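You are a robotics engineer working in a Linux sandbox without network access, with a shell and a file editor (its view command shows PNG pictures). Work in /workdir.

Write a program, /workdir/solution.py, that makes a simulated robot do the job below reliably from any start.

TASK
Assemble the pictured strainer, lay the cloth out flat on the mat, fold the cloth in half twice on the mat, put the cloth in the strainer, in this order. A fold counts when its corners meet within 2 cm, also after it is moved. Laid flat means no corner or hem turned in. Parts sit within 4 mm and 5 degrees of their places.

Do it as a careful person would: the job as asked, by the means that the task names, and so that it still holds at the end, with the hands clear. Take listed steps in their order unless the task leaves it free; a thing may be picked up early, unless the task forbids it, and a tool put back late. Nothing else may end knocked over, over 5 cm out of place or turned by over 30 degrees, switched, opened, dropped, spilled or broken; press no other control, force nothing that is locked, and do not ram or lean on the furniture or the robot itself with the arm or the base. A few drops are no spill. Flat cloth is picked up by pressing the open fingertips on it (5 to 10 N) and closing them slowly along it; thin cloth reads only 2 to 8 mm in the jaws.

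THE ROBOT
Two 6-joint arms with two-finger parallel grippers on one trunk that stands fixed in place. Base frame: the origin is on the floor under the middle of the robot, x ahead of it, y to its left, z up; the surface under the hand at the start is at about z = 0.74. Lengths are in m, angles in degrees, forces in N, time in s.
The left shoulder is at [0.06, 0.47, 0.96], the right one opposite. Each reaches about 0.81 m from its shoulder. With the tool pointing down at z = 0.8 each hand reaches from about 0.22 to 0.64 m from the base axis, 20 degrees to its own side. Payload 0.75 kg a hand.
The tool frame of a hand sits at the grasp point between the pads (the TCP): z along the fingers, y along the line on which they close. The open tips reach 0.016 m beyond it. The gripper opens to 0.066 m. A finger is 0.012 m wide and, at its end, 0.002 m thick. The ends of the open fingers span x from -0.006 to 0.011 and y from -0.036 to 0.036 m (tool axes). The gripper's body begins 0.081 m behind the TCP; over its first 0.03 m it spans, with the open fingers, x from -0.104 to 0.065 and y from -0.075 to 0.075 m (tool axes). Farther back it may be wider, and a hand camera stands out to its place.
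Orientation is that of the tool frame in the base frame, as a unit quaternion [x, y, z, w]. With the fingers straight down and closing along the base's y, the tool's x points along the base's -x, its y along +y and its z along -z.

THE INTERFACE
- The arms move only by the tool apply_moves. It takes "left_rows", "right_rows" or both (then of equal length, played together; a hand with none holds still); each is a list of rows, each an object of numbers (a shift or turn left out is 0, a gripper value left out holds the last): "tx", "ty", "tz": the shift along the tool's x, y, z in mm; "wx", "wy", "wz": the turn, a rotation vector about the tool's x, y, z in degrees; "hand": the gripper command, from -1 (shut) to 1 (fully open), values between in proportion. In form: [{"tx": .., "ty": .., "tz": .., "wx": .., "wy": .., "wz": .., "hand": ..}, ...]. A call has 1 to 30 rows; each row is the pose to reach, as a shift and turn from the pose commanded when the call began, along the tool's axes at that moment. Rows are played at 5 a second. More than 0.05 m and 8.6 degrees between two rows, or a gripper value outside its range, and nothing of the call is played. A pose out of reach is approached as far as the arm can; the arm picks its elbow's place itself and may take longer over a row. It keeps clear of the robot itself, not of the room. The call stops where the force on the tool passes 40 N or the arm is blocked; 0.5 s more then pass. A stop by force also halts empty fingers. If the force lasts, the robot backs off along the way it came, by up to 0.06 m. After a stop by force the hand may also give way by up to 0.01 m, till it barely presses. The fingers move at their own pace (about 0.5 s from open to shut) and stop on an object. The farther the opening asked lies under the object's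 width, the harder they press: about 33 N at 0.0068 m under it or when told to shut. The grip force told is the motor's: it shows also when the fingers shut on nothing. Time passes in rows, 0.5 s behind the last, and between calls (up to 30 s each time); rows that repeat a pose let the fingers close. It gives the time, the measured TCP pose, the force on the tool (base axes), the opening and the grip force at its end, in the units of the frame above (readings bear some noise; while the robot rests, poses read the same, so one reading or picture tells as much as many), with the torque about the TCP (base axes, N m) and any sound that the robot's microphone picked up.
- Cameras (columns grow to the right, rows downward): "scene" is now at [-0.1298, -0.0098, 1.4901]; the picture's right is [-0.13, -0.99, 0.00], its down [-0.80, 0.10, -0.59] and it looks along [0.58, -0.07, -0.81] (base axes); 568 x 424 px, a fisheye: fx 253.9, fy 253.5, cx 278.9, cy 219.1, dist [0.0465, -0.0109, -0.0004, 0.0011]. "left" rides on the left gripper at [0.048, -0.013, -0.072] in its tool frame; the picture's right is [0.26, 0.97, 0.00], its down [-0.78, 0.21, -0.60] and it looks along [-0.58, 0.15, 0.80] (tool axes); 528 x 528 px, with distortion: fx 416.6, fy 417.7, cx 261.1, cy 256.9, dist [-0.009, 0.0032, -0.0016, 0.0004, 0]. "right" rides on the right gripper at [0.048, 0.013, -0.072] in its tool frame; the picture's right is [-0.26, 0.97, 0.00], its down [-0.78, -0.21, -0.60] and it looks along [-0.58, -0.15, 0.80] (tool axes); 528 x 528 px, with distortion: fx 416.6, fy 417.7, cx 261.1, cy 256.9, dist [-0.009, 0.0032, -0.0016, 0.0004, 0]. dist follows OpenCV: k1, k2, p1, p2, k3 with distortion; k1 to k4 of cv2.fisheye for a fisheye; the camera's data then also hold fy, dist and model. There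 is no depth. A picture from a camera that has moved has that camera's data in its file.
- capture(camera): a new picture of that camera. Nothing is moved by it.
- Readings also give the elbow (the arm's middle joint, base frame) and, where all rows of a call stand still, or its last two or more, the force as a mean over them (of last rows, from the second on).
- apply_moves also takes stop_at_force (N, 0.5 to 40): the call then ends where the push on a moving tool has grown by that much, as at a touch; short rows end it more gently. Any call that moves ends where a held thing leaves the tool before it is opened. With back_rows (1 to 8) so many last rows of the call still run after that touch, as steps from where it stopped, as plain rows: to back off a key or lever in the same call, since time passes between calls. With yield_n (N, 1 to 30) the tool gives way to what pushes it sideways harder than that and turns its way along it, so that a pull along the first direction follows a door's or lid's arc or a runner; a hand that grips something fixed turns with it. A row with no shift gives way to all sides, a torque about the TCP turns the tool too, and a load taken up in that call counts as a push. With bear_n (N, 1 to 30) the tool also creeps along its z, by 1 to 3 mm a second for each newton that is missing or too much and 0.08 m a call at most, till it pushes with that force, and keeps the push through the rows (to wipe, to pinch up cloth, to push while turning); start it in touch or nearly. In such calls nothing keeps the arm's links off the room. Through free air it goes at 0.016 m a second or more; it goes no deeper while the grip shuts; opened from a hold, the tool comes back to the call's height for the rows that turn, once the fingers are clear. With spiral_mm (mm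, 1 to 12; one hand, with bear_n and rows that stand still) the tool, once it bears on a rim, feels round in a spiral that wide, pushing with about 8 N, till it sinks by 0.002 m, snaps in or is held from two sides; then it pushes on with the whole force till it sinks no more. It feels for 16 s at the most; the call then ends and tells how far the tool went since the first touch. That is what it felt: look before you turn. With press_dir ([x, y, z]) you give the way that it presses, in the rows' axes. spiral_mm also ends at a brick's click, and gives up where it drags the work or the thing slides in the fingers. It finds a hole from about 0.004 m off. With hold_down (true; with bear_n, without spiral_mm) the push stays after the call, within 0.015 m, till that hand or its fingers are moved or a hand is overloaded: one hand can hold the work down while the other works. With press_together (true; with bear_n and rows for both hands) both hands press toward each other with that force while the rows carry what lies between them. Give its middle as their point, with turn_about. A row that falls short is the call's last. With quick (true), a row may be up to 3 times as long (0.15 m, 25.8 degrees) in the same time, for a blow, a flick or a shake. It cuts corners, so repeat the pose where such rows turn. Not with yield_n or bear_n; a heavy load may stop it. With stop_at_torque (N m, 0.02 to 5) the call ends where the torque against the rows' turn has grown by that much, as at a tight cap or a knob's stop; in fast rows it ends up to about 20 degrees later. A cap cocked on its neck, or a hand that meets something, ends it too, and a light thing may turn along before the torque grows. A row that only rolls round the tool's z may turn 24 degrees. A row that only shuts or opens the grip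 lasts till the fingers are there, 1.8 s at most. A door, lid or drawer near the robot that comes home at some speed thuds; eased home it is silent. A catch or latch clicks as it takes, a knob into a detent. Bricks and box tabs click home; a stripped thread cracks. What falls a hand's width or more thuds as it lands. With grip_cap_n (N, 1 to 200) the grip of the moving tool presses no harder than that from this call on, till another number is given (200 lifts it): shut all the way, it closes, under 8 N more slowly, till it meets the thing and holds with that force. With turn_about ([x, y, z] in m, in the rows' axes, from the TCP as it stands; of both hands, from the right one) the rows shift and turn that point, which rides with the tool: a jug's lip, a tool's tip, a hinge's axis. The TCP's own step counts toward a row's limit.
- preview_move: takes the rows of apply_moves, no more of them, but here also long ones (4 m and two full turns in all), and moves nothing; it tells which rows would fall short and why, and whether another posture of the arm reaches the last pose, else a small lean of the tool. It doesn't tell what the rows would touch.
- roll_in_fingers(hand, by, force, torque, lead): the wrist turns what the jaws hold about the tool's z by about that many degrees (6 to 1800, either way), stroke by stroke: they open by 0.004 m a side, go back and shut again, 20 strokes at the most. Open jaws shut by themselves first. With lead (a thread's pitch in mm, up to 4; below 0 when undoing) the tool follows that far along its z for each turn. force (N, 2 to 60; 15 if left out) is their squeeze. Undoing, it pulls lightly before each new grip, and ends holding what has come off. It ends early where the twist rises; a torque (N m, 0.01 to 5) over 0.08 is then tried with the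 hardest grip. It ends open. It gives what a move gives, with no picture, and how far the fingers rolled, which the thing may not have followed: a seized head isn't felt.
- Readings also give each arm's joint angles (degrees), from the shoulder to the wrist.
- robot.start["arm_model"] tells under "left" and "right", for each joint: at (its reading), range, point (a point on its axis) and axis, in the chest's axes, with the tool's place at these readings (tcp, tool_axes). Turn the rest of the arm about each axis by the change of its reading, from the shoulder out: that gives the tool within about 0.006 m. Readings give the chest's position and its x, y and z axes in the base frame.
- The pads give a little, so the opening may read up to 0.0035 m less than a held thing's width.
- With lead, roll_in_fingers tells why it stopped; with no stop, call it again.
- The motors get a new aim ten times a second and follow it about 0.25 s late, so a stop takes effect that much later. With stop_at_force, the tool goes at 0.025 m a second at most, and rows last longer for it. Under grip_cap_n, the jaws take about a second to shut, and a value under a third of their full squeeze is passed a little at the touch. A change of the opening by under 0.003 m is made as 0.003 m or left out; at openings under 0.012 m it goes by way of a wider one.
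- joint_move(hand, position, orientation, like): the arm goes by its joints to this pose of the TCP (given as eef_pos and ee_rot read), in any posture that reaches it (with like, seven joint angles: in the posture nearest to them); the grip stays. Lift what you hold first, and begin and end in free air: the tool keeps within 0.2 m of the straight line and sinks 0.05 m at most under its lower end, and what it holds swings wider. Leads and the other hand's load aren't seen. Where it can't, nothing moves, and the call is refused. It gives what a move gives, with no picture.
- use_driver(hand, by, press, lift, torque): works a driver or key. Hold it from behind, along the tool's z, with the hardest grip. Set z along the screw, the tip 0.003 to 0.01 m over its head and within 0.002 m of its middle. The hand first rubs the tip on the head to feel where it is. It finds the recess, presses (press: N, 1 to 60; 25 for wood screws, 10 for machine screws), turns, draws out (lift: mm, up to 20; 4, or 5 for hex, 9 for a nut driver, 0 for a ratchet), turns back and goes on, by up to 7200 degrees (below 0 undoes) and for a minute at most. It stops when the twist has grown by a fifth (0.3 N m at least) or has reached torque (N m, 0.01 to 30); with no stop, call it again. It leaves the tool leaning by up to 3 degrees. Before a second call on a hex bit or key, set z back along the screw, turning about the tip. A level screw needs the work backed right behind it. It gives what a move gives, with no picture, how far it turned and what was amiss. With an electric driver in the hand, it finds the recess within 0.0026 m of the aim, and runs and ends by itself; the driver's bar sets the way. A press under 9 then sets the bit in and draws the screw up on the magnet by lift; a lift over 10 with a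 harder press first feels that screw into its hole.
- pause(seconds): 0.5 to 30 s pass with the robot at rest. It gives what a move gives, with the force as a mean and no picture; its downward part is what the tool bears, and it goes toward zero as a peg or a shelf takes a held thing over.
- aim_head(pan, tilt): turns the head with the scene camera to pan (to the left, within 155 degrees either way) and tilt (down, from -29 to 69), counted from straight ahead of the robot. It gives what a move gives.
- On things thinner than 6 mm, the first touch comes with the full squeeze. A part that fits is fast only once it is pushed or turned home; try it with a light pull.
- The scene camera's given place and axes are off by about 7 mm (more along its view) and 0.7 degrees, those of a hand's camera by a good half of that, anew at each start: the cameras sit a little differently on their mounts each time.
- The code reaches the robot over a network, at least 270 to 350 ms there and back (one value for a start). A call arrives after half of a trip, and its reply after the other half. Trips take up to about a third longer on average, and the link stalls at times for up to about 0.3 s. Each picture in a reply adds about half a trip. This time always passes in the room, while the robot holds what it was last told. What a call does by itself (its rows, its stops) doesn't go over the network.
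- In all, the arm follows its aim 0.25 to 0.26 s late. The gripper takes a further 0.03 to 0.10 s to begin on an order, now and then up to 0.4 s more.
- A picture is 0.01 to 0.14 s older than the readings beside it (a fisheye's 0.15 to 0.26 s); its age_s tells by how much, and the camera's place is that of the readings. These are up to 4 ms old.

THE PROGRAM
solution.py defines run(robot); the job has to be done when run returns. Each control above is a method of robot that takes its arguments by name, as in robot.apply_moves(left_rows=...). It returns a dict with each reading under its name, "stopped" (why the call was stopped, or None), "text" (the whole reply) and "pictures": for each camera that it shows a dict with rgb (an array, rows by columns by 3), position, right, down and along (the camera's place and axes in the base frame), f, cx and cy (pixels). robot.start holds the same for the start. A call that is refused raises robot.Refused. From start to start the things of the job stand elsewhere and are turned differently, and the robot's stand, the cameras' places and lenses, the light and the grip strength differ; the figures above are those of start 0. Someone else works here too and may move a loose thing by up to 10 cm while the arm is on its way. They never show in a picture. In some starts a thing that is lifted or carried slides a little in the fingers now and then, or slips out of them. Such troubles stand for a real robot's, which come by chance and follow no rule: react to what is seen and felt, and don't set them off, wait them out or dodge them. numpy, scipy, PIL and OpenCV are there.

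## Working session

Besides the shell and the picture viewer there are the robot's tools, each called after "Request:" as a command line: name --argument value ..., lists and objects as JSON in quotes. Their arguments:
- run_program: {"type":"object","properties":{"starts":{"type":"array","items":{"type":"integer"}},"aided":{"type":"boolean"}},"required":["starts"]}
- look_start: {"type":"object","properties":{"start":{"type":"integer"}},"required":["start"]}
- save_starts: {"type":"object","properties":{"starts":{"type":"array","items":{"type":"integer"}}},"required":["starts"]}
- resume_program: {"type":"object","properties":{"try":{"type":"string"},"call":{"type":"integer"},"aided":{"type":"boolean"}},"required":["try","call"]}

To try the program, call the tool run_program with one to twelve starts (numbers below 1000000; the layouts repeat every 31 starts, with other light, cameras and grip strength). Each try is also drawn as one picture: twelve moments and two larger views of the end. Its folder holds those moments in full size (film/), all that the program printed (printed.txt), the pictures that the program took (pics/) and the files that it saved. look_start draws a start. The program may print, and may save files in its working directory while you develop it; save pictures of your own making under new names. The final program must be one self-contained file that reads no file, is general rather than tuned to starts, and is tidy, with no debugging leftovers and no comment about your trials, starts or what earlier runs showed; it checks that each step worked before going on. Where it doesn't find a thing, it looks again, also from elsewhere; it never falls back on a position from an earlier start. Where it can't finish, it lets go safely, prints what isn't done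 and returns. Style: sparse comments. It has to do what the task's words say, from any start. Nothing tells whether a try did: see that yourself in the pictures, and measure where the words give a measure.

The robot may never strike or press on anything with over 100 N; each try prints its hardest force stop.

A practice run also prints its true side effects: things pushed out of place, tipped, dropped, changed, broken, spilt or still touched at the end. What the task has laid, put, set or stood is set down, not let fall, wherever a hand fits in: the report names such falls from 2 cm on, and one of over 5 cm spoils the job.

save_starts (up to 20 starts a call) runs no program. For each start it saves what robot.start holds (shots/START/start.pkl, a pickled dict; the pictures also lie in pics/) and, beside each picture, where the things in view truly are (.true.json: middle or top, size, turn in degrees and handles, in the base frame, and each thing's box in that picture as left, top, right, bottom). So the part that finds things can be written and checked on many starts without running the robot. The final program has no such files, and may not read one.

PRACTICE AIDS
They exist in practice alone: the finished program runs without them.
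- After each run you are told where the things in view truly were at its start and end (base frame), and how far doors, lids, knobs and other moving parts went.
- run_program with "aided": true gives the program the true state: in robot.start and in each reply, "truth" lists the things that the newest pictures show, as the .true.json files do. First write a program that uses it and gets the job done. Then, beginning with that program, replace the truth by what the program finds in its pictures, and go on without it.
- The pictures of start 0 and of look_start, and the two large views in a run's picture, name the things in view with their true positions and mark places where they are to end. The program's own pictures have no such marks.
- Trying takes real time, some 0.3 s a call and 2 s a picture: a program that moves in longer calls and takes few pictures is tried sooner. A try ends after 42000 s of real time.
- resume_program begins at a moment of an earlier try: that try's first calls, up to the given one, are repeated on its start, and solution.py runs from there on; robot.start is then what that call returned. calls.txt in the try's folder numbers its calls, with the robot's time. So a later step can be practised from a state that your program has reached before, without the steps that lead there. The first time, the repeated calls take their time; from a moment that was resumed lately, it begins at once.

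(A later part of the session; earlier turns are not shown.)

```bash
cd /workdir && cat src/30_fit.py src/40_parts.py
```

```text
# ---------------------------------------------------------------- fitting shapes to pictures

class Shape:
    """A rigid thing made of boxes (low corner, high corner; mm), with points along their edges."""

    def __init__(self, boxes, feature, keep=None, spacing=6):
        self.boxes = np.array(boxes, float) / 1000
        self.feature = feature
        points, tangents = [], []
        for box in self.boxes:
            for axis, ends in itertools.product(range(3), itertools.product((0, 1), repeat=2)):
                length = box[1, axis] - box[0, axis]
                count = int(length * 1000 / (spacing if length > 0.04 else 3))
                edge = np.tile(box[np.insert(ends, axis, 0), range(3)], (count, 1))
                edge[:, axis] += (np.arange(count) + 0.5) * length / max(count, 1)
                points.append(edge)
                tangents.append(np.tile(np.eye(3)[axis], (count, 1)))
        points, tangents = np.concatenate(points), np.concatenate(tangents)
        kept = np.ones(len(points), bool) if keep is None else keep(points * 1000)
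        self.points, self.tangents = points[kept], tangents[kept]

    def depth(self, T, eye, targets):
        """How far along the rays from the eye to the targets the thing is met (1 is at the target)."""
        origin = apply(inverse(T), eye)
        rays = apply(inverse(T), targets) - origin
        t = (self.boxes - origin)[None] / np.where(np.abs(rays) < 1e-9, 1e-9, rays)[:, None, None]
        enter, leave = t.min(2).max(2), t.max(2).min(2)
        return np.where((enter < leave) & (leave > 0), enter, np.inf).min(1)

    def outline(self, view, T, others=()):
        """The edge points on the visible silhouette: their indices, pixels and outward pixel normals."""
        P = apply(T, self.points)
        side = unit(np.cross(self.tangents @ T[:3, :3].T, P - view.eye)) * 0.0005
        a, b = (np.isfinite(self.depth(T, view.eye, P + s * side)) for s in (1, -1))
        on = a != b
        P, side, tangents = P[on], (side * np.where(a, -1, 1)[:, None])[on], self.tangents[on] @ T[:3, :3].T
        beyond = P + side * norm(P - view.eye)[:, None] / view.f[0] * 5000
        free = ~np.isfinite(self.depth(T, view.eye, beyond))
        for shape, S in others:
            free &= shape.depth(S, view.eye, beyond) > (99 if shape.feature is self.feature else 1)
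            free &= shape.depth(S, view.eye, P - side) > 1
        pixels = view.project(P)
        normals = unit(view.project(P + 0.001 * tangents) - pixels)[:, ::-1] * [1, -1]
        normals *= np.sign(((view.project(P + side) - pixels) * normals).sum(1))[:, None]
        free &= view.sample(~view.hidden, pixels) > 0.99
        return np.flatnonzero(on)[free], pixels[free], normals[free]

    def edges(self, view, T, reach, others=(), innermost=False):
        """Where the outline is seen, up to reach (m) away: points, pixels, normals, and which sought and found run along y."""
        chosen, pixels, normals = self.outline(view, T, others)
        points, lengthwise = self.points[chosen], self.tangents[chosen, 1] > 0
        half = 1.5 if view.fisheye else 2.5
        reach = max(1.5, reach * view.f[0] / norm(T[:3, 3] - view.eye))
        k = int(2 * half)
        steps = np.arange(-int(2 * reach) - k, int(2 * reach) + k + 1) / 2
        line = pixels[:, None] + normals[:, None] * steps[None, :, None]
        value = view.sample(self.feature(view), line)
        bad = view.sample(view.hidden | view.dark, line, 1) > 0.5
        if innermost:
            value = np.minimum.accumulate(np.where(bad, 1, value), 1)
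        drop = np.where(bad[:, :-2 * k] | bad[:, 2 * k:], 0, value[:, :-2 * k] - value[:, 2 * k:])
        drop += 0.3 * (value[:, k - 1:-k - 1] - value[:, k + 1:len(steps) - k + 1]) * (drop > 0)
        best = np.argmax(drop * (1 - 0.4 * (steps[k:-k] / reach) ** 2), 1)
        index = np.arange(len(points))
        window = line[index[:, None], best[:, None] + np.arange(2 * k + 1)]
        colour = np.stack([view.sample(view.rgb[..., c], window) for c in range(3)], -1)
        contrast = colour[:, 0] - colour[:, -1]
        share = ((colour - colour[:, -1:]) * contrast[:, None]).sum(2) / ((contrast ** 2).sum(1)[:, None] + 1)
        found = window[:, 0] + normals * (np.clip(share, 0, 1).sum(1) / 2 - 0.25)[:, None]
        good = drop[index, best] > 0.45
        clear = ~bad[:, len(steps) // 2 - k] & ~bad[:, len(steps) // 2 + k]
        return points[good], found[good], normals[good], lengthwise[clear | good], lengthwise[good]

    def distance(self, T, points):
        own = apply(inverse(T), points)[:, None]
        return norm(np.maximum(np.maximum(self.boxes[:, 0] - own, own - self.boxes[:, 1]), 0)).min()


def fit(shapes, views, T, spread, reaches=(0.012, 0.006, 0.003, 0.002), others=()):
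    """The pose near T that matches the views, and the share of the outline that agrees with it both ways."""
    spread, x = np.asarray(spread, float), np.zeros(6)
    pairs = list(itertools.product(shapes, views))

    def residuals(x):
        S = nudged(T, x * spread)
        return np.concatenate([misfit(view, S, edges) for (_, view), edges in zip(pairs, seen)]) / 1.5

    for reach in reaches:
        seen = [shape.edges(view, nudged(T, x * spread), reach, others) for shape, view in pairs]
        x = least_squares(residuals, x, max(0.5, reach * 250), 3)
    sought, found = (np.concatenate([edges[k] for edges in seen]) for k in (3, 4))
    found = found[np.abs(residuals(x)) < 1]
    agree = min((found == way).sum() / max(6, (sought == way).sum()) for way in (False, True))
    dbg_fit(pairs, nudged(T, x * spread), seen, agree)  # DBG
    return nudged(T, x * spread), agree


def search(plan, image, bands, angles):
    """Best score and angle in each cell for a pattern of bands (weight, from and to |x|, from and to |y|; mm)."""
    size = int(np.hypot(max(b[2] for b in bands), max(b[4] for b in bands)) / 1000 / plan.step) + 1
    grid = np.stack(np.mgrid[-size:size + 1, -size:size + 1], -1) * plan.step * 1000
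    scores = []
    for angle in angles:
        x, y = np.abs(grid @ spin(angle)[:2, :2]).transpose(2, 0, 1)
        masks = [(x >= x0) & (x <= x1) & (y >= y0) & (y <= y1) for _, x0, x1, y0, y1 in bands]
        kernel = sum(band[0] * mask / mask.sum() for band, mask in zip(bands, masks))
        scores.append(cv2.filter2D(np.float32(image), -1, np.float32(kernel), borderType=cv2.BORDER_CONSTANT))
    return np.max(scores, 0), np.asarray(angles)[np.argmax(scores, 0)]


def best_pose(plan, score, angle, z=TABLE):
    cell = np.unravel_index(np.argmax(score), score.shape)
    return pose(at(plan.place(cell), z), spin(angle[cell])), score[cell]


def hull(plan, views, feature):
    """The least of a feature over the views that see each cell."""
    maps = [plan.map(view, feature(view)) for view in views]
    least = np.min([np.where(seen, value, np.inf) for value, seen in maps], 0)
    return np.where(np.isfinite(least), least, 0)


def misfit(view, T, edges):
    points, pixels, normals = edges[:3]
    return ((view.project(apply(T, points)) - pixels) * normals).sum(1)


def ramp(value, low, high):
    return np.clip((value - low) / (high - low), 0, 1)


def woodiness(view):
    return ramp(view.red, -0.05, 0.12) * ramp(view.blue, -0.12, -0.25)


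def blueness(view):
    return ramp(view.blue - 0.5 * view.red, -0.2, 0.02)


ON_TABLE = [0.02, 0.02, 1e-5, 1e-5, 1e-5, 0.1]
MAT = Shape([[(-175, -175, -4), (175, 175, 0)]], woodiness, lambda p: np.abs(p[:, :2]).min(1) < 155, spacing=10)
MAT_OFF_SIEVE = Shape(MAT.boxes * 1000, woodiness, lambda p: (np.abs(p[:, :2]).min(1) < 155) & (p[:, 1] < 140), spacing=10)
MAT_HALF = 0.175
MAT_COLOUR = np.exp([0.24, 0.0, -0.44])


# ---------------------------------------------------------------- calibration on the mat

# Point looked at (from the mat's middle, y toward the arm), yaw from the arm's bearing, lean, sideways lean, distance.
CALIBRATION_VIEWS = [(-0.02, 0.03, 0, 5, 0, 0.42), (-0.10, 0.10, -50, -15, 10, 0.30), (0.04, 0.08, 45, 0, -15, 0.30),
                     (-0.06, 0.02, 10, 25, 0, 0.24), (-0.08, 0.08, 95, -10, -20, 0.32), (0.03, 0.10, -90, -10, 22, 0.28),
                     (-0.10, 0.11, 0, -28, 0, 0.24), (0.00, 0.02, -35, 12, 25, 0.34)]


def find_mat(rig):
    for tilt in (45, 52, 38):
        rig.take(rig.robot.aim_head(pan=0, tilt=tilt))
        view = rig.look()
        plan = Plan([0.5, 0, MAT_TOP], 0.4, 0.7, 0.003)
        wood, _ = plan.map(view, woodiness(view))
        mask = largest(cv2.morphologyEx((wood > 0.5).astype(np.uint8), cv2.MORPH_OPEN, disc(13)))
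        if mask.any():
            centre, size, angle = plan.box(mask)
            if np.abs(size - 2 * MAT_HALF).max() < 0.06:
                return pose(centre, spin(wrap(angle, 90))), view
    raise Failed('the mat was not found')


def white_balance(views, mat):
    plan = Plan(mat[:3, 3], 0.13, 0.13, 0.01)
    colours = np.concatenate([rgb[seen] for rgb, seen in (plan.map(view, view.raw) for view in views)])
    colours = colours[(colours.max(1) < 245) & (colours.min(1) > 40)]
    if len(colours) < 50:
        return np.ones(3)
    return np.clip(MAT_COLOUR / np.median(colours / colours[:, 1:2], 0), 0.85, 1.15)


def cork_matches(views, mat, span):
    """Pairs of rays, from two views each, that meet the same spot of the mat's grain."""
    plan, half = Plan(mat[:3, 3], 0.19, 0.19, 0.0008), 20
    grain, clear, detail = [], [], []
    for view in views:
        grey, wood, seen = plan.map(view, view.raw[..., 1:].mean(2), woodiness(view))
        detail.append((view.eye[2] - MAT_TOP) / norm(plan.points - view.eye) ** 2)
        good = seen & (blur(wood, 2) > 0.3) & (detail[-1] > 1.2)
        grain.append((blur(grey, 1.2) - blur(grey, 5)) * good)
        clear.append(cv2.erode(good.astype(np.uint8), np.ones((2 * half + 7,) * 2)))
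    spots = [[] for _ in views]
    pairs = []
    for i, j in itertools.product(range(62, plan.shape[0] - 61, 35), repeat=2):
        seen = [k for k in range(len(views)) if clear[k][i, j]]
        if len(seen) < 2:
            continue
        first = max(seen, key=lambda k: detail[k][i, j])
        patch = grain[first][i - half:i + half + 1, j - half:j + half + 1]
        spots[first].append((i, j))
        for k in set(seen) - {first}:
            wide = half + span
            score = cv2.matchTemplate(grain[k][i - wide:i + wide + 1, j - wide:j + wide + 1], patch, cv2.TM_CCOEFF_NORMED)
            a, b = np.unravel_index(np.argmax(score), score.shape)
            if score[a, b] > 0.45 and 0 < min(a, b) and max(a, b) < 2 * span:
                fine = [(s[0] - s[2]) / (2 * (s[0] - 2 * s[1] + s[2]) - 1e-9) for s in (score[a - 1:a + 2, b], score[a, b - 1:b + 2])]
                spots[k].append((i + a - span + fine[0], j + b - span + fine[1]))
                pairs.append([(first, len(spots[first]) - 1), (k, len(spots[k]) - 1)])
    rays = [view.own_rays(view.project(plan.place(s))) if s else np.zeros((0, 3)) for view, s in zip(views, spots)]
    offsets = np.cumsum([0] + [len(s) for s in spots])
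    return rays, np.array([[offsets[k] + n for k, n in pair] for pair in pairs], int).reshape(-1, 2)


def calibrate(rig):
    """Find the errors of both arms and all cameras from pictures of the mat. Returns the mat's pose."""
    rig.park()
    mat, scene = find_mat(rig)
    rig.scene_balance = white_balance([scene], mat)
    views = []
    for arm in rig.arms:
        own = []
        for dx, dy, yaw, lean, sideways, distance in CALIBRATION_VIEWS:
            for inward in np.arange(0, 0.2, 0.02):
                target = mat[:3, 3] + [dx, dy * arm.side, 0]
                target -= toward(arm.bearing(target)) * inward
                look = arm.bearing(target) + yaw * arm.side
                R = turn(toward(look) * np.radians(-sideways * arm.side)) @ tool_down(look, lean)
                T = arm.viewpoint(target, R, distance)
                if arm.reach(T, margin=6) is not None:
                    rig.travel({arm: T})
                    own.append(rig.look(arm))
                    break
        rig.park(arm)
        brightest = np.sort([blur(view.raw.max(2), 1) for view in own], 0)[-2]
        arm.fingers = cv2.dilate(cv2.morphologyEx((brightest < 105).astype(np.uint8), cv2.MORPH_OPEN, disc(4)), disc(4)) > 0
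        arm.balance = white_balance(own, mat)
        for view in own:
            view.hidden = arm.fingers
            view.develop(arm.balance)
        views += own
    scene.develop(rig.scene_balance)

    def use(x):
        for arm, errors in zip(rig.arms, (x[:18], x[18:36])):
            arm.set_errors(errors * ERROR_SPREAD)
        for view in views:
            view.T = view.arm.tool(view.q) @ view.arm.mount
        rig.scene_error = x[36:42] * np.r_[[0.006] * 3, [0.01] * 3]
        scene.T = nudged(scene.given, rig.scene_error)
        return nudged(mat, np.r_[x[42:44] * 0.03, 0, 0, 0, x[44] * 0.05])

    def residuals(x):
        S = use(x)
        r = [misfit(view, S, edges) / 2 for view, edges in zip(views + [scene], outlines)]
        if len(pairs):
            spots = np.concatenate([view.land(own, MAT_TOP) for view, own in zip(views, rays)])
            r.append((spots[pairs[:, 0]] - spots[pairs[:, 1]])[:, :2].ravel() / 0.0008)
        return np.concatenate(r)

    x = np.zeros(45)
    x = x + DBG.get('x0', 0)  # DBG
    for coarse in (MAT_OFF_SIEVE, MAT, MAT_OFF_SIEVE, MAT):
        pairs = []
        for reach, span, scale in ((0.06, 0, 15), (0.04, 0, 6), (0.025, 0, 3), (0.012, 0, 2),
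                                   (0.006, 24, 2), (0.004, 16, 1), (0.003, 6, 0.4)):
            S = use(x)
            outlines = [(MAT if span else coarse).edges(view, S, reach, innermost=True) for view in views + [scene]]
            if span:
                rays, pairs = cork_matches(views, S, span)
            x = least_squares(residuals, x, scale, 3)
            dbg('calib', reach, len(pairs), np.median(np.abs(residuals(x))), np.percentile(np.abs(residuals(x)), 90))  # DBG
        if np.percentile(np.abs(residuals(x)), 90) < 1.2:
            break
    if np.median(np.abs(residuals(x))) > 0.6:
        raise Failed('the arms could not be calibrated on the mat')
    dbg('errors', x, use(x)[:3, 3])  # DBG
    return use(x)



# ---------------------------------------------------------------- the parts of the strainer

def mirrored(*boxes):
    """The boxes and their mirror images in y."""
    return list(boxes) + [[(a[0], -b[1], a[2]), (b[0], -a[1], b[2])] for a, b in boxes]


def frame(outer, inner, low, high):
    return mirrored([(-outer, inner, low), (outer, outer, high)]) + [
        [(inner, -outer, low), (outer, outer, high)], [(-outer, -outer, low), (-inner, outer, high)]]


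def off_notches(p):
    return (np.abs(p[:, :2]).min(1) < 100) & ((np.abs(p[:, 0]) > 100) | (np.abs(wrap(p[:, 0], 75)) > 13))


def lit_blue(view):
    return blueness(view) + view.light


def lit_wood(view):
    return 0.5 * woodiness(view) + view.light


# Each part's origin is in the middle of its underside. Rails and notches run along y.
DISH = Shape(frame(120, 113, 0, 50), blueness)
DISH_RIM = Shape([[(-120, -120, 47.5), (120, 120, 48)], [(-118, -118, 48), (118, 118, 50)]], lit_blue, off_notches)
RAIL = Shape([[(-8, -136, 8), (8, 136, 24)]] + mirrored([(-8, 122, 0), (8, 136, 8)], [(-8, 110, 24), (8, 136, 34)]), woodiness)
SIEVE = Shape(frame(108, 101, 0, 36), woodiness, lambda p: (np.abs(p[:, :2]).max(1) > 107) & ((p[:, 2] > 1) | off_notches(p)))
SIEVE_RIM = Shape(frame(108, 101, 35.5, 36), lit_wood, lambda p: (p[:, 2] > 35.9) & (np.abs(p[:, :2]).max(1) < 102))
RAIL_SEATS = [pose([x, 0, 0.034]) for x in (-0.075, 0, 0.075)]
SIEVE_SEAT = pose([0, 0, 0.051])
MESH_HEIGHT = 0.011


def dish_in(views, centre, half_x, half_y):
    plan = Plan(at(centre, TABLE + 0.04), half_x, half_y, 0.004)
    image = cv2.morphologyEx(hull(plan, views, blueness), cv2.MORPH_CLOSE, disc(5))
    bands = [(1, 0, 116, 0, 116), (-0.4, 128, 148, 0, 116), (-0.4, 0, 116, 128, 148)]
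    return best_pose(plan, *search(plan, image, bands, range(-42, 45, 3)))


def find_dish(rig, rails):
    """The dish's pose, and a picture from above it. The rails are those seated on it."""
    for tilt in (45, 52):
        rig.take(rig.robot.aim_head(pan=0, tilt=tilt))
        T, score = dish_in([rig.look()], [0.48, -0.2], 0.26, 0.5)
        if score > 0.3:
            views = rig.look_at(rig.right, at(T[:3, 3], 0.79), 0, -18, 0.37, -0.2)
            guesses = [shifted(T, [dx, 0, 0]) for dx in ((0, -0.03, 0.03, -0.06, 0.06) if rails else (0,))]
            T, agree = max((fit([DISH_RIM], views, S, ON_TABLE, (0.02, 0.01, 0.004, 0.002), [(RAIL, S @ seat) for seat in rails])
                            for S in guesses), key=lambda found: found[1])
            dbg('dish', score, agree, T[:3, 3], heading(T[:, 0]), truth('stoneware dish'))  # DBG
            if agree > 0.4:
                return T, views
            rig.park(rig.right)
    raise Failed('the dish was not found')


def find_rails(views, dish, mat, count, others):
    """Up to count rails that stand on the table."""
    plan = Plan([0.58, dish[1, 3], TABLE + 0.018], 0.42, 0.42, 0.002)
    image = hull(plan, views, woodiness)
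    image[np.abs(apply(inverse(mat), plan.points)[..., :2]).max(-1) < MAT_HALF] = 0
    bands = [(1, 0, 5, 0, 132), (-0.5, 14, 20, 0, 132), (-0.2, 0, 6, 142, 156)]
    score, angle = search(plan, image, bands, np.arange(-90, 90, 1.5))
    score[(np.abs(apply(inverse(dish), plan.points)[..., :2]).max(-1) < 0.125) | (plan.points[..., 0] < 0.28)] = 0
    rails = []
    for _ in range(count + 3):
        T, value = best_pose(plan, score, angle)
        own = apply(inverse(T), plan.points)
        score[(np.abs(own[..., 0]) < 0.014) & (np.abs(own[..., 1]) < 0.2)] = 0
        if value < 0.5 or len(rails) == count:
            break
        T, agree = fit([RAIL], views, T, ON_TABLE, (0.008, 0.004, 0.002), others + [(RAIL, S) for S in rails])
        dbg('rail', value, agree, T[:3, 3], heading(T[:, 0]))  # DBG
        if agree > 0.3:
            rails.append(T)
    dbg_image('rails', np.uint8(image * 255))  # DBG
    return rails


def find_sieve(views, centre, z, half=0.3):
    """The sieve's pose, up to a quarter turn, where it stands at height z."""
    plan = Plan(at(centre, z + 0.036), half, half, 0.002)
    light, wood, seen = plan.map(views[0], views[0].light, woodiness(views[0]))
    ridge = ramp(light - cv2.morphologyEx(light, cv2.MORPH_ERODE, disc(4)), 0.1, 0.5) * wood * seen
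    bands = [(0.5, 101, 108, 0, 104), (0.5, 0, 104, 101, 108), (-0.5, 0, 85, 0, 85)]
    T, score = best_pose(plan, *search(plan, ridge, bands, np.arange(-45, 45, 1.5)), z)
    T, agree = fit([SIEVE_RIM], views, T, ON_TABLE, (0.006, 0.003, 0.002))
    dbg_image('sieve', np.uint8(ridge * 255))  # DBG
    dbg('sieve', score, agree, T[:3, 3], heading(T[:, 0]), truth('strainer'))  # DBG
    return T if score > 0.3 and agree > 0.5 else None


def notch_contrast(views, sieve):
    """How much darker or less wooden the notches' places are than the wall beside them, on the walls at +y and -y."""
    values = [0.0]
    for view, side in itertools.product(views, (1, -1)):
        if side * apply(inverse(sieve), view.eye)[1] < 0.16:
            continue
        for x in (-75, 0, 75):
            spots = [[[x + dx + fine, 108 * side, z] for fine in (-3, 0, 3) for z in (2.5, 4, 5.5)] for dx in (0, -17, 17)]
            pixels = view.project(apply(sieve, np.array(spots) / 1000))
            if view.sample(~view.hidden, pixels).min() > 0.99:
                notch, before, after = view.sample(view.light + 2 * view.red, pixels).mean(1)
                values.append(min(before, after) - notch)
    return np.median(values[1:] or values)
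```

```bash
cd /workdir && cat src/50_assembly.py
```

```text
# ---------------------------------------------------------------- assembling

SQUARE_IN_HAND = np.r_[0.004, 0.008, 0.003, np.radians([4, 0.5, 2])]
IN_HAND = np.r_[0.004, 0.008, 0.003, np.radians([4, 12, 2])]
NEAR_SEAT = np.r_[0.004, 0.004, 0.004, np.radians([2, 6, 1.5])]


def finger_points(opening):
    return np.array([[x * (0.006 + 0.15 * back), side * (opening / 2 + outer * (0.002 + 0.42 * back)), TIP - back]
                     for back in np.arange(0, 0.07, 0.004) for side in (1, -1) for x in (1, -1) for outer in (0, 1)])


def plan_grasp(arm, middle, looks, thickness, depth, rolls, obstacles):
    """The most upright reachable tool pose astride a bar that keeps the fingers off the obstacles, and its opening."""
    best = np.inf, None, None
    for look, roll, pitch in itertools.product(looks, rolls, range(-24, 25, 6)):
        cost = abs(roll) / 8 + abs(pitch) / 12
        R = turn(toward(look) * np.radians(roll)) @ tool_down(look, pitch)
        T = pose(middle + R[:, 2] * (depth - TIP), R)
        if cost > best[0] or any(arm.reach(S, margin=4) is None for S in (T, shifted(T, UP * 0.07), backed(T, 0.09))):
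            continue
        opening = thickness * (np.cos(np.radians(roll)) + abs(np.sin(np.radians(roll)))) + 0.012
        room = min([1] + [shape.distance(S, apply(T, finger_points(opening))) for shape, S in obstacles])
        cost += 700 * max(0, 0.004 - room) + abs(arm.reach(T)[5]) / 10
        if cost < best[0]:
            best = cost, T, opening
    if best[1] is None:
        raise Failed(f'a part lies out of the {arm.name} arm\'s reach')
    return best[1:]


def squared(held):
    """A held rail's pose once its sides lie flat against the pads."""
    across = held[:3, 0] * np.sign(held[1, 0])
    R = turn(unit(np.cross(across, [0, 1, 0])) * np.arccos(np.clip(across[1], -1, 1))) @ held[:3, :3]
    return pose(apply(held, [0, 0, 0.016]) * [1, 0, 1] - R[:, 2] * 0.016, R)


def offset(shape, A, B):
    return norm(apply(A, shape.points) - apply(B, shape.points)).max()


class Assembly:
    def __init__(self, rig, mat):
        self.rig, self.mat = rig, mat
        self.dish = None
        self.filled = []
        self.loose = []
        self.notch_heading = None
        self.side_yaws = [-62, -92]

    def fixed(self):
        return [(DISH, self.dish)] + [(RAIL, self.dish @ seat) for seat in self.filled]

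    def stand_by(self):
        self.rig.travel({self.rig.left: pose([0.3, self.mat[1, 3] + 0.2, 1.0], tool_down(-65, 10))}, FULL_OPEN)

    def side_views(self, target):
        """The left hand's pictures from two sides of the dish, whose pose they renew."""
        self.side_yaws.reverse()
        views = sum((self.rig.look_at(self.rig.left, target, yaw, 15, 0.37, 0) for yaw in self.side_yaws), [])
        dish, agree = fit([DISH_RIM], views, self.dish, ON_TABLE, (0.008, 0.004, 0.002), self.fixed()[1:])
        dbg('side dish', len(views), agree, mm(difference(dish, self.dish)))  # DBG
        if agree > 0.25:
            self.dish = dish
        return views

    def close_on(self, arm, grasp, opening, widths):
        """Go down to the grasp and shut; if the jaws do not hold what they should, come back up."""
        rig = self.rig
        rig.move(arm, backed(grasp, 0.035), width=opening)
        rig.settle([arm], 0.0012, 0.7, 3)
        if rig.move(arm, grasp, step=0.012) and (rig.settle([arm], 0.0015, 0.7, 2) or rig.arrived(arm, 0.005, 2)):
            dbg('at grasp', mm(difference(arm.tool(), grasp)), arm.width, opening)  # DBG
            rig.grip([arm], 0)
            dbg('gripped', arm.width, arm.grip_force, mm(difference(arm.tool(), grasp)))  # DBG
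            if widths[0] < arm.width < widths[1]:
                return True
            rig.grip([arm], opening)
        rig.move(arm, backed(grasp, 0.09))
        return False

    def let_go(self, arm, opening):
        self.rig.grip([arm], opening)
        self.rig.move(arm, backed(arm.tool(arm.goal), 0.04), step=0.015)
        self.rig.rise(arm, 0.07, FULL_OPEN)

    def measure_held(self, shapes, held, target):
        """The held part's pose in the right hand, or None if it is not seen there."""
        views, tool = self.side_views(target), self.rig.right.tool()
        best, square = (0, None), shapes == [RAIL] and self.rig.right.width < 0.0165
        if square:
            held = squared(held)
        for slide, tilt in itertools.product((0, -0.02, 0.02), (0, -0.12, 0.12)):
            guess = tool @ pose([slide, 0, 0], turn([0, tilt, 0])) @ held
            part, agree = fit(shapes, views, guess, SQUARE_IN_HAND if square else IN_HAND, others=self.fixed())
            best = max(best, (agree, part), key=lambda b: b[0])
            if agree > 0.6:
                break
        dbg('held', best[0], best[1] is not None and mm(difference(best[1], tool @ held)))  # DBG
        return inverse(tool) @ best[1] if best[0] > 0.3 else None

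    def lower_into(self, shapes, held, seat, hover):
        """Bring the held part over its seat, line it up and ease it in. False if it left the hand on the way."""
        rig, arm = self.rig, self.rig.right
        for _ in range(4):
            if not rig.move(arm, shifted(self.dish @ seat, UP * hover) @ inverse(held), step=0.03) or arm.width < 0.003:
                return False
            measured = self.measure_held(shapes, held, (self.dish @ seat)[:3, 3] + UP * 0.03)
            if measured is None:
                continue
            change, held = offset(shapes[0], held, measured), measured
            if change > 0.015:
                continue
            rig.move(arm, shifted(self.dish @ seat, UP * 0.02) @ inverse(held), step=0.008)
            rig.settle([arm], 0.0009, 0.35, 3)
            if self.ease_in(held, self.dish @ seat):
                return True
            rig.rise(arm, hover)
        return rig.move(arm, shifted(self.dish @ seat, UP * 0.009) @ inverse(held), step=0.008)

    def ease_in(self, held, seat):
        """Down by a few millimetres at a time, with a wiggle that grows while the part is held up."""
        rig, arm = self.rig, self.rig.right
        height, stuck = 0.0155, 0
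        for _ in range(14):
            level = shifted(seat, UP * max(height - 0.003, -0.001))
            size = 1 + 0.4 * stuck
            wiggle = [(0, 0, 0), (1.8, 0, 0), (0, 1, 0.7), (-1.8, 0, 0), (0, -1, -0.7), (0, 0, 0)]
            poses = [nudged(level, size * np.array([x / 1000, y / 1000, 0, 0, 0, np.radians(a)])) for x, y, a in wiggle]
            if not rig.move(arm, *(T @ inverse(held) for T in poses), step=0.01) or arm.width < 0.003:
                return False
            before, height = height, (arm.tool() @ held)[2, 3] - seat[2, 3]
            dbg('eased', stuck, mm(difference(arm.tool() @ held, seat)))  # DBG
            if max(before, height) < 0.002 or (before < 0.003 and height < 0.001):
                return True
            stuck = stuck + 1 if before - height < 0.001 else 0
            if stuck > 3:
                return height < 0.003
        return False

    def inspect(self, shapes, seat):
        """Where the released part is seen (None if not near its seat), and whether it sits in the seat."""
        views = self.side_views((self.dish @ seat)[:3, 3] + UP * 0.02)
        part, agree = fit(shapes, views, self.dish @ seat, NEAR_SEAT, others=self.fixed())
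        dbg('inspect', agree, mm(difference(part, self.dish @ seat)), offset(shapes[0], part, self.dish @ seat))  # DBG
        return (part, offset(shapes[0], part, self.dish @ seat) < 0.0035) if agree > 0.35 else (None, False)

    # ------------------------------------------------------------ rails

    def survey(self):
        rig = self.rig
        rig.park()
        self.dish, views = find_dish(rig, self.filled)
        for yaw, shift in ((-90, 0.0), (90, 0.05)):
            views += rig.look_at(rig.right, [0.65, self.dish[1, 3] + shift, TABLE], yaw, -15, 0.42, -0.2)
        self.loose = find_rails(views, self.dish, self.mat, 3 - len(self.filled), self.fixed())
        self.loose.sort(key=lambda T: T[0, 3])
        dbg('true rails', [(t['centre'], t['yaw']) for t in truth('bearer rail') or []])  # DBG

    def take_rail(self, rail, spread):
        """Pick the rail up; returns its pose in the hand, or None."""
        rig, arm = self.rig, self.rig.right
        obstacles = self.fixed() + [(RAIL, T) for T in self.loose]

        def plan(rail):
            look = wrap(heading(rail[:, 0]), 180) - 90
            return plan_grasp(arm, apply(rail, [0, 0, 0.016]), [look], 0.016, 0.0085, range(-44, 45, 4), obstacles)

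        rig.travel({arm: backed(plan(rail)[0], 0.09)}, FULL_OPEN)
        seen, agree = fit([RAIL], [rig.look(arm)], rail, spread, (0.008, 0.004, 0.002), obstacles)
        dbg('rail again', agree, mm(difference(seen, rail)))  # DBG
        if agree < 0.4:
            return None
        grasp, opening = plan(seen)
        dbg('grasp', grasp[:3, 3], grasp[:3, 2], opening)  # DBG
        if not self.close_on(arm, grasp, opening, (0.011, 0.025)):
            return None
        held = inverse(arm.tool()) @ seen
        if rig.rise(arm, TABLE + 0.072 - seen[2, 3]):
            return squared(held) if arm.width < 0.0165 else held

    def place_rail(self, seat):
        rig, rail = self.rig, None
        for _ in range(8):
            spread = NEAR_SEAT
            if rail is None:
                if not self.loose:
                    self.survey()
                if not self.loose:
                    continue
                rail, spread = self.loose.pop(0), ON_TABLE
            self.stand_by()
            held, rail = self.take_rail(rail, spread), None
            if held is not None:
                self.lower_into([RAIL], held, seat, 0.034)
                self.let_go(rig.right, 0.03)
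                rail, done = self.inspect([RAIL], seat)
                if done:
                    self.filled.append(seat)
                    return
            if rail is None:
                self.let_go(rig.right, 0.03)
                self.loose = []
        raise Failed('a rail could not be set into its notches')

    # ------------------------------------------------------------ sieve

    def ground(self, p):
        return MAT_TOP if np.abs(apply(inverse(self.mat), p)[:2]).max() < MAT_HALF else TABLE

    def sight_sieve(self, arm, place, distance=0.36):
        for _ in range(2):
            views = self.rig.look_at(arm, at(place, 0.776), arm.bearing(place), -18, distance, -0.2)
            sieve = find_sieve(views, place, self.ground(place)) if views else None
            if sieve is None or norm(sieve[:2, 3] - place[:2]) < 0.06:
                break
            place = sieve[:3, 3]
        return sieve

    def notch_side(self, sieve):
        """The sieve's pose with the notched walls on its y axis."""
        options, views = [sieve, sieve @ pose([0, 0, 0], spin(90))], []
        for yaw in (45, 80, 15):
            look = yaw + heading(sieve[:, 0])
            views += self.rig.look_at(self.rig.left, sieve[:3, 3] - toward(look) * 0.08, look, 12, 0.33, 0)
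            contrasts = [notch_contrast(views, T) for T in options]
            dbg('notches', len(views), contrasts)  # DBG
            if abs(contrasts[0] - contrasts[1]) > 0.15:
                break
        return options[int(np.argmax(contrasts))]

    def take_sieve(self, arm, sieve, wall):
        """Grip the middle of a wall (its heading from the sieve's x); returns the sieve's pose in the hand, or None."""
        def plan(sieve):
            looks = heading(sieve[:, 0]) + wall + np.array([90, -90])
            return plan_grasp(arm, apply(sieve, toward(wall) * 0.1045 + UP * 0.026), looks, 0.012, 0.01, [0], [])

        self.rig.travel({arm: backed(plan(sieve)[0], 0.1)}, FULL_OPEN)
        seen, agree = fit([SIEVE_RIM], [self.rig.look(arm)], sieve, ON_TABLE, (0.006, 0.003, 0.002))
        dbg('sieve again', agree, mm(difference(seen, sieve)))  # DBG
        if agree > 0.4 and self.close_on(arm, *plan(seen), (0.003, 0.011)):
            return inverse(arm.tool()) @ seen

    def fetch_sieve(self, place):
        """The left hand stands the sieve on the mat, where the right hand reaches it, with its notches along y."""
        rig, arm = self.rig, self.rig.left
        for shift in (0.33, 0.1, 0.5) if self.notch_heading is None else (0.05, 0.33, 0.5):
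            sieve = self.sight_sieve(arm, self.mat[:3, 3] + [-0.06, shift, 0], 0.42)
            if sieve is not None:
                break
        else:
            return False
        if self.notch_heading is None:
            sieve = self.notch_side(sieve)
            rig.rise(arm, 0.06)
        elif abs(wrap(heading(sieve[:, 0]) - self.notch_heading, 180)) > 45:
            sieve = sieve @ pose([0, 0, 0], spin(90))
        if norm(apply(sieve, [0, 0.1, 0]) - arm.shoulder) > norm(apply(sieve, [0, -0.1, 0]) - arm.shoulder) or sieve[1, 1] < -0.8:
            sieve = sieve @ pose([0, 0, 0], spin(180))
        held = self.take_sieve(arm, sieve, 90)
        if held is None:
            return False
        start, high = arm.tool(arm.goal) @ held, MAT_TOP + 0.035
        clear = at([place[0, 3], self.mat[1, 3] + 0.03], high)
        turns = [pose(clear, spin(a)) for a in np.linspace(heading(start[:, 0]), heading(place[:, 0]), 5)]
        route = [shifted(start, UP * 0.04)] + turns + [shifted(place, UP * 0.035)]
        carried = rig.move(arm, *(T @ inverse(held) for T in route), step=0.025)
        dbg('carried', carried, arm.width, mm(difference(arm.tool(), arm.tool(arm.goal))))  # DBG
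        self.notch_heading = heading((arm.tool() @ held)[:, 0])
        if carried:
            rig.move(arm, place @ inverse(held), step=0.007, force=-2 * UP)
        self.let_go(arm, 0.026)
        return carried

    def place_sieve(self):
        rig, arm = self.rig, self.rig.right
        middle = self.mat[:3, 3]
        place = pose([middle[0] - 0.065, np.clip(0, middle[1] - 0.05, middle[1] + 0.05), MAT_TOP], self.dish[:3, :3])
        sieve = None
        for _ in range(8):
            if sieve is None:
                rig.park()
                if not self.fetch_sieve(place):
                    continue
                rig.park(rig.left)
                sieve = self.sight_sieve(arm, place[:3, 3])
                if sieve is None:
                    continue
            else:
                self.stand_by()
            held, sieve = self.take_sieve(arm, sieve, 180), None
            if held is None:
                continue
            if rig.rise(arm, TABLE + 0.095 - (arm.tool() @ held)[2, 3]):
                self.lower_into([SIEVE, SIEVE_RIM], held, SIEVE_SEAT, 0.04)
            self.let_go(arm, 0.024)
            sieve, done = self.inspect([SIEVE, SIEVE_RIM], SIEVE_SEAT)
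            if done:
                return
        raise Failed('the sieve could not be set on the rails')


def assemble(rig, mat):
    """Returns the sieve's pose."""
    work = Assembly(rig, mat)
    for seat in RAIL_SEATS:
        work.place_rail(seat)
    work.place_sieve()
    rig.park()
    return work.dish @ SIEVE_SEAT
```

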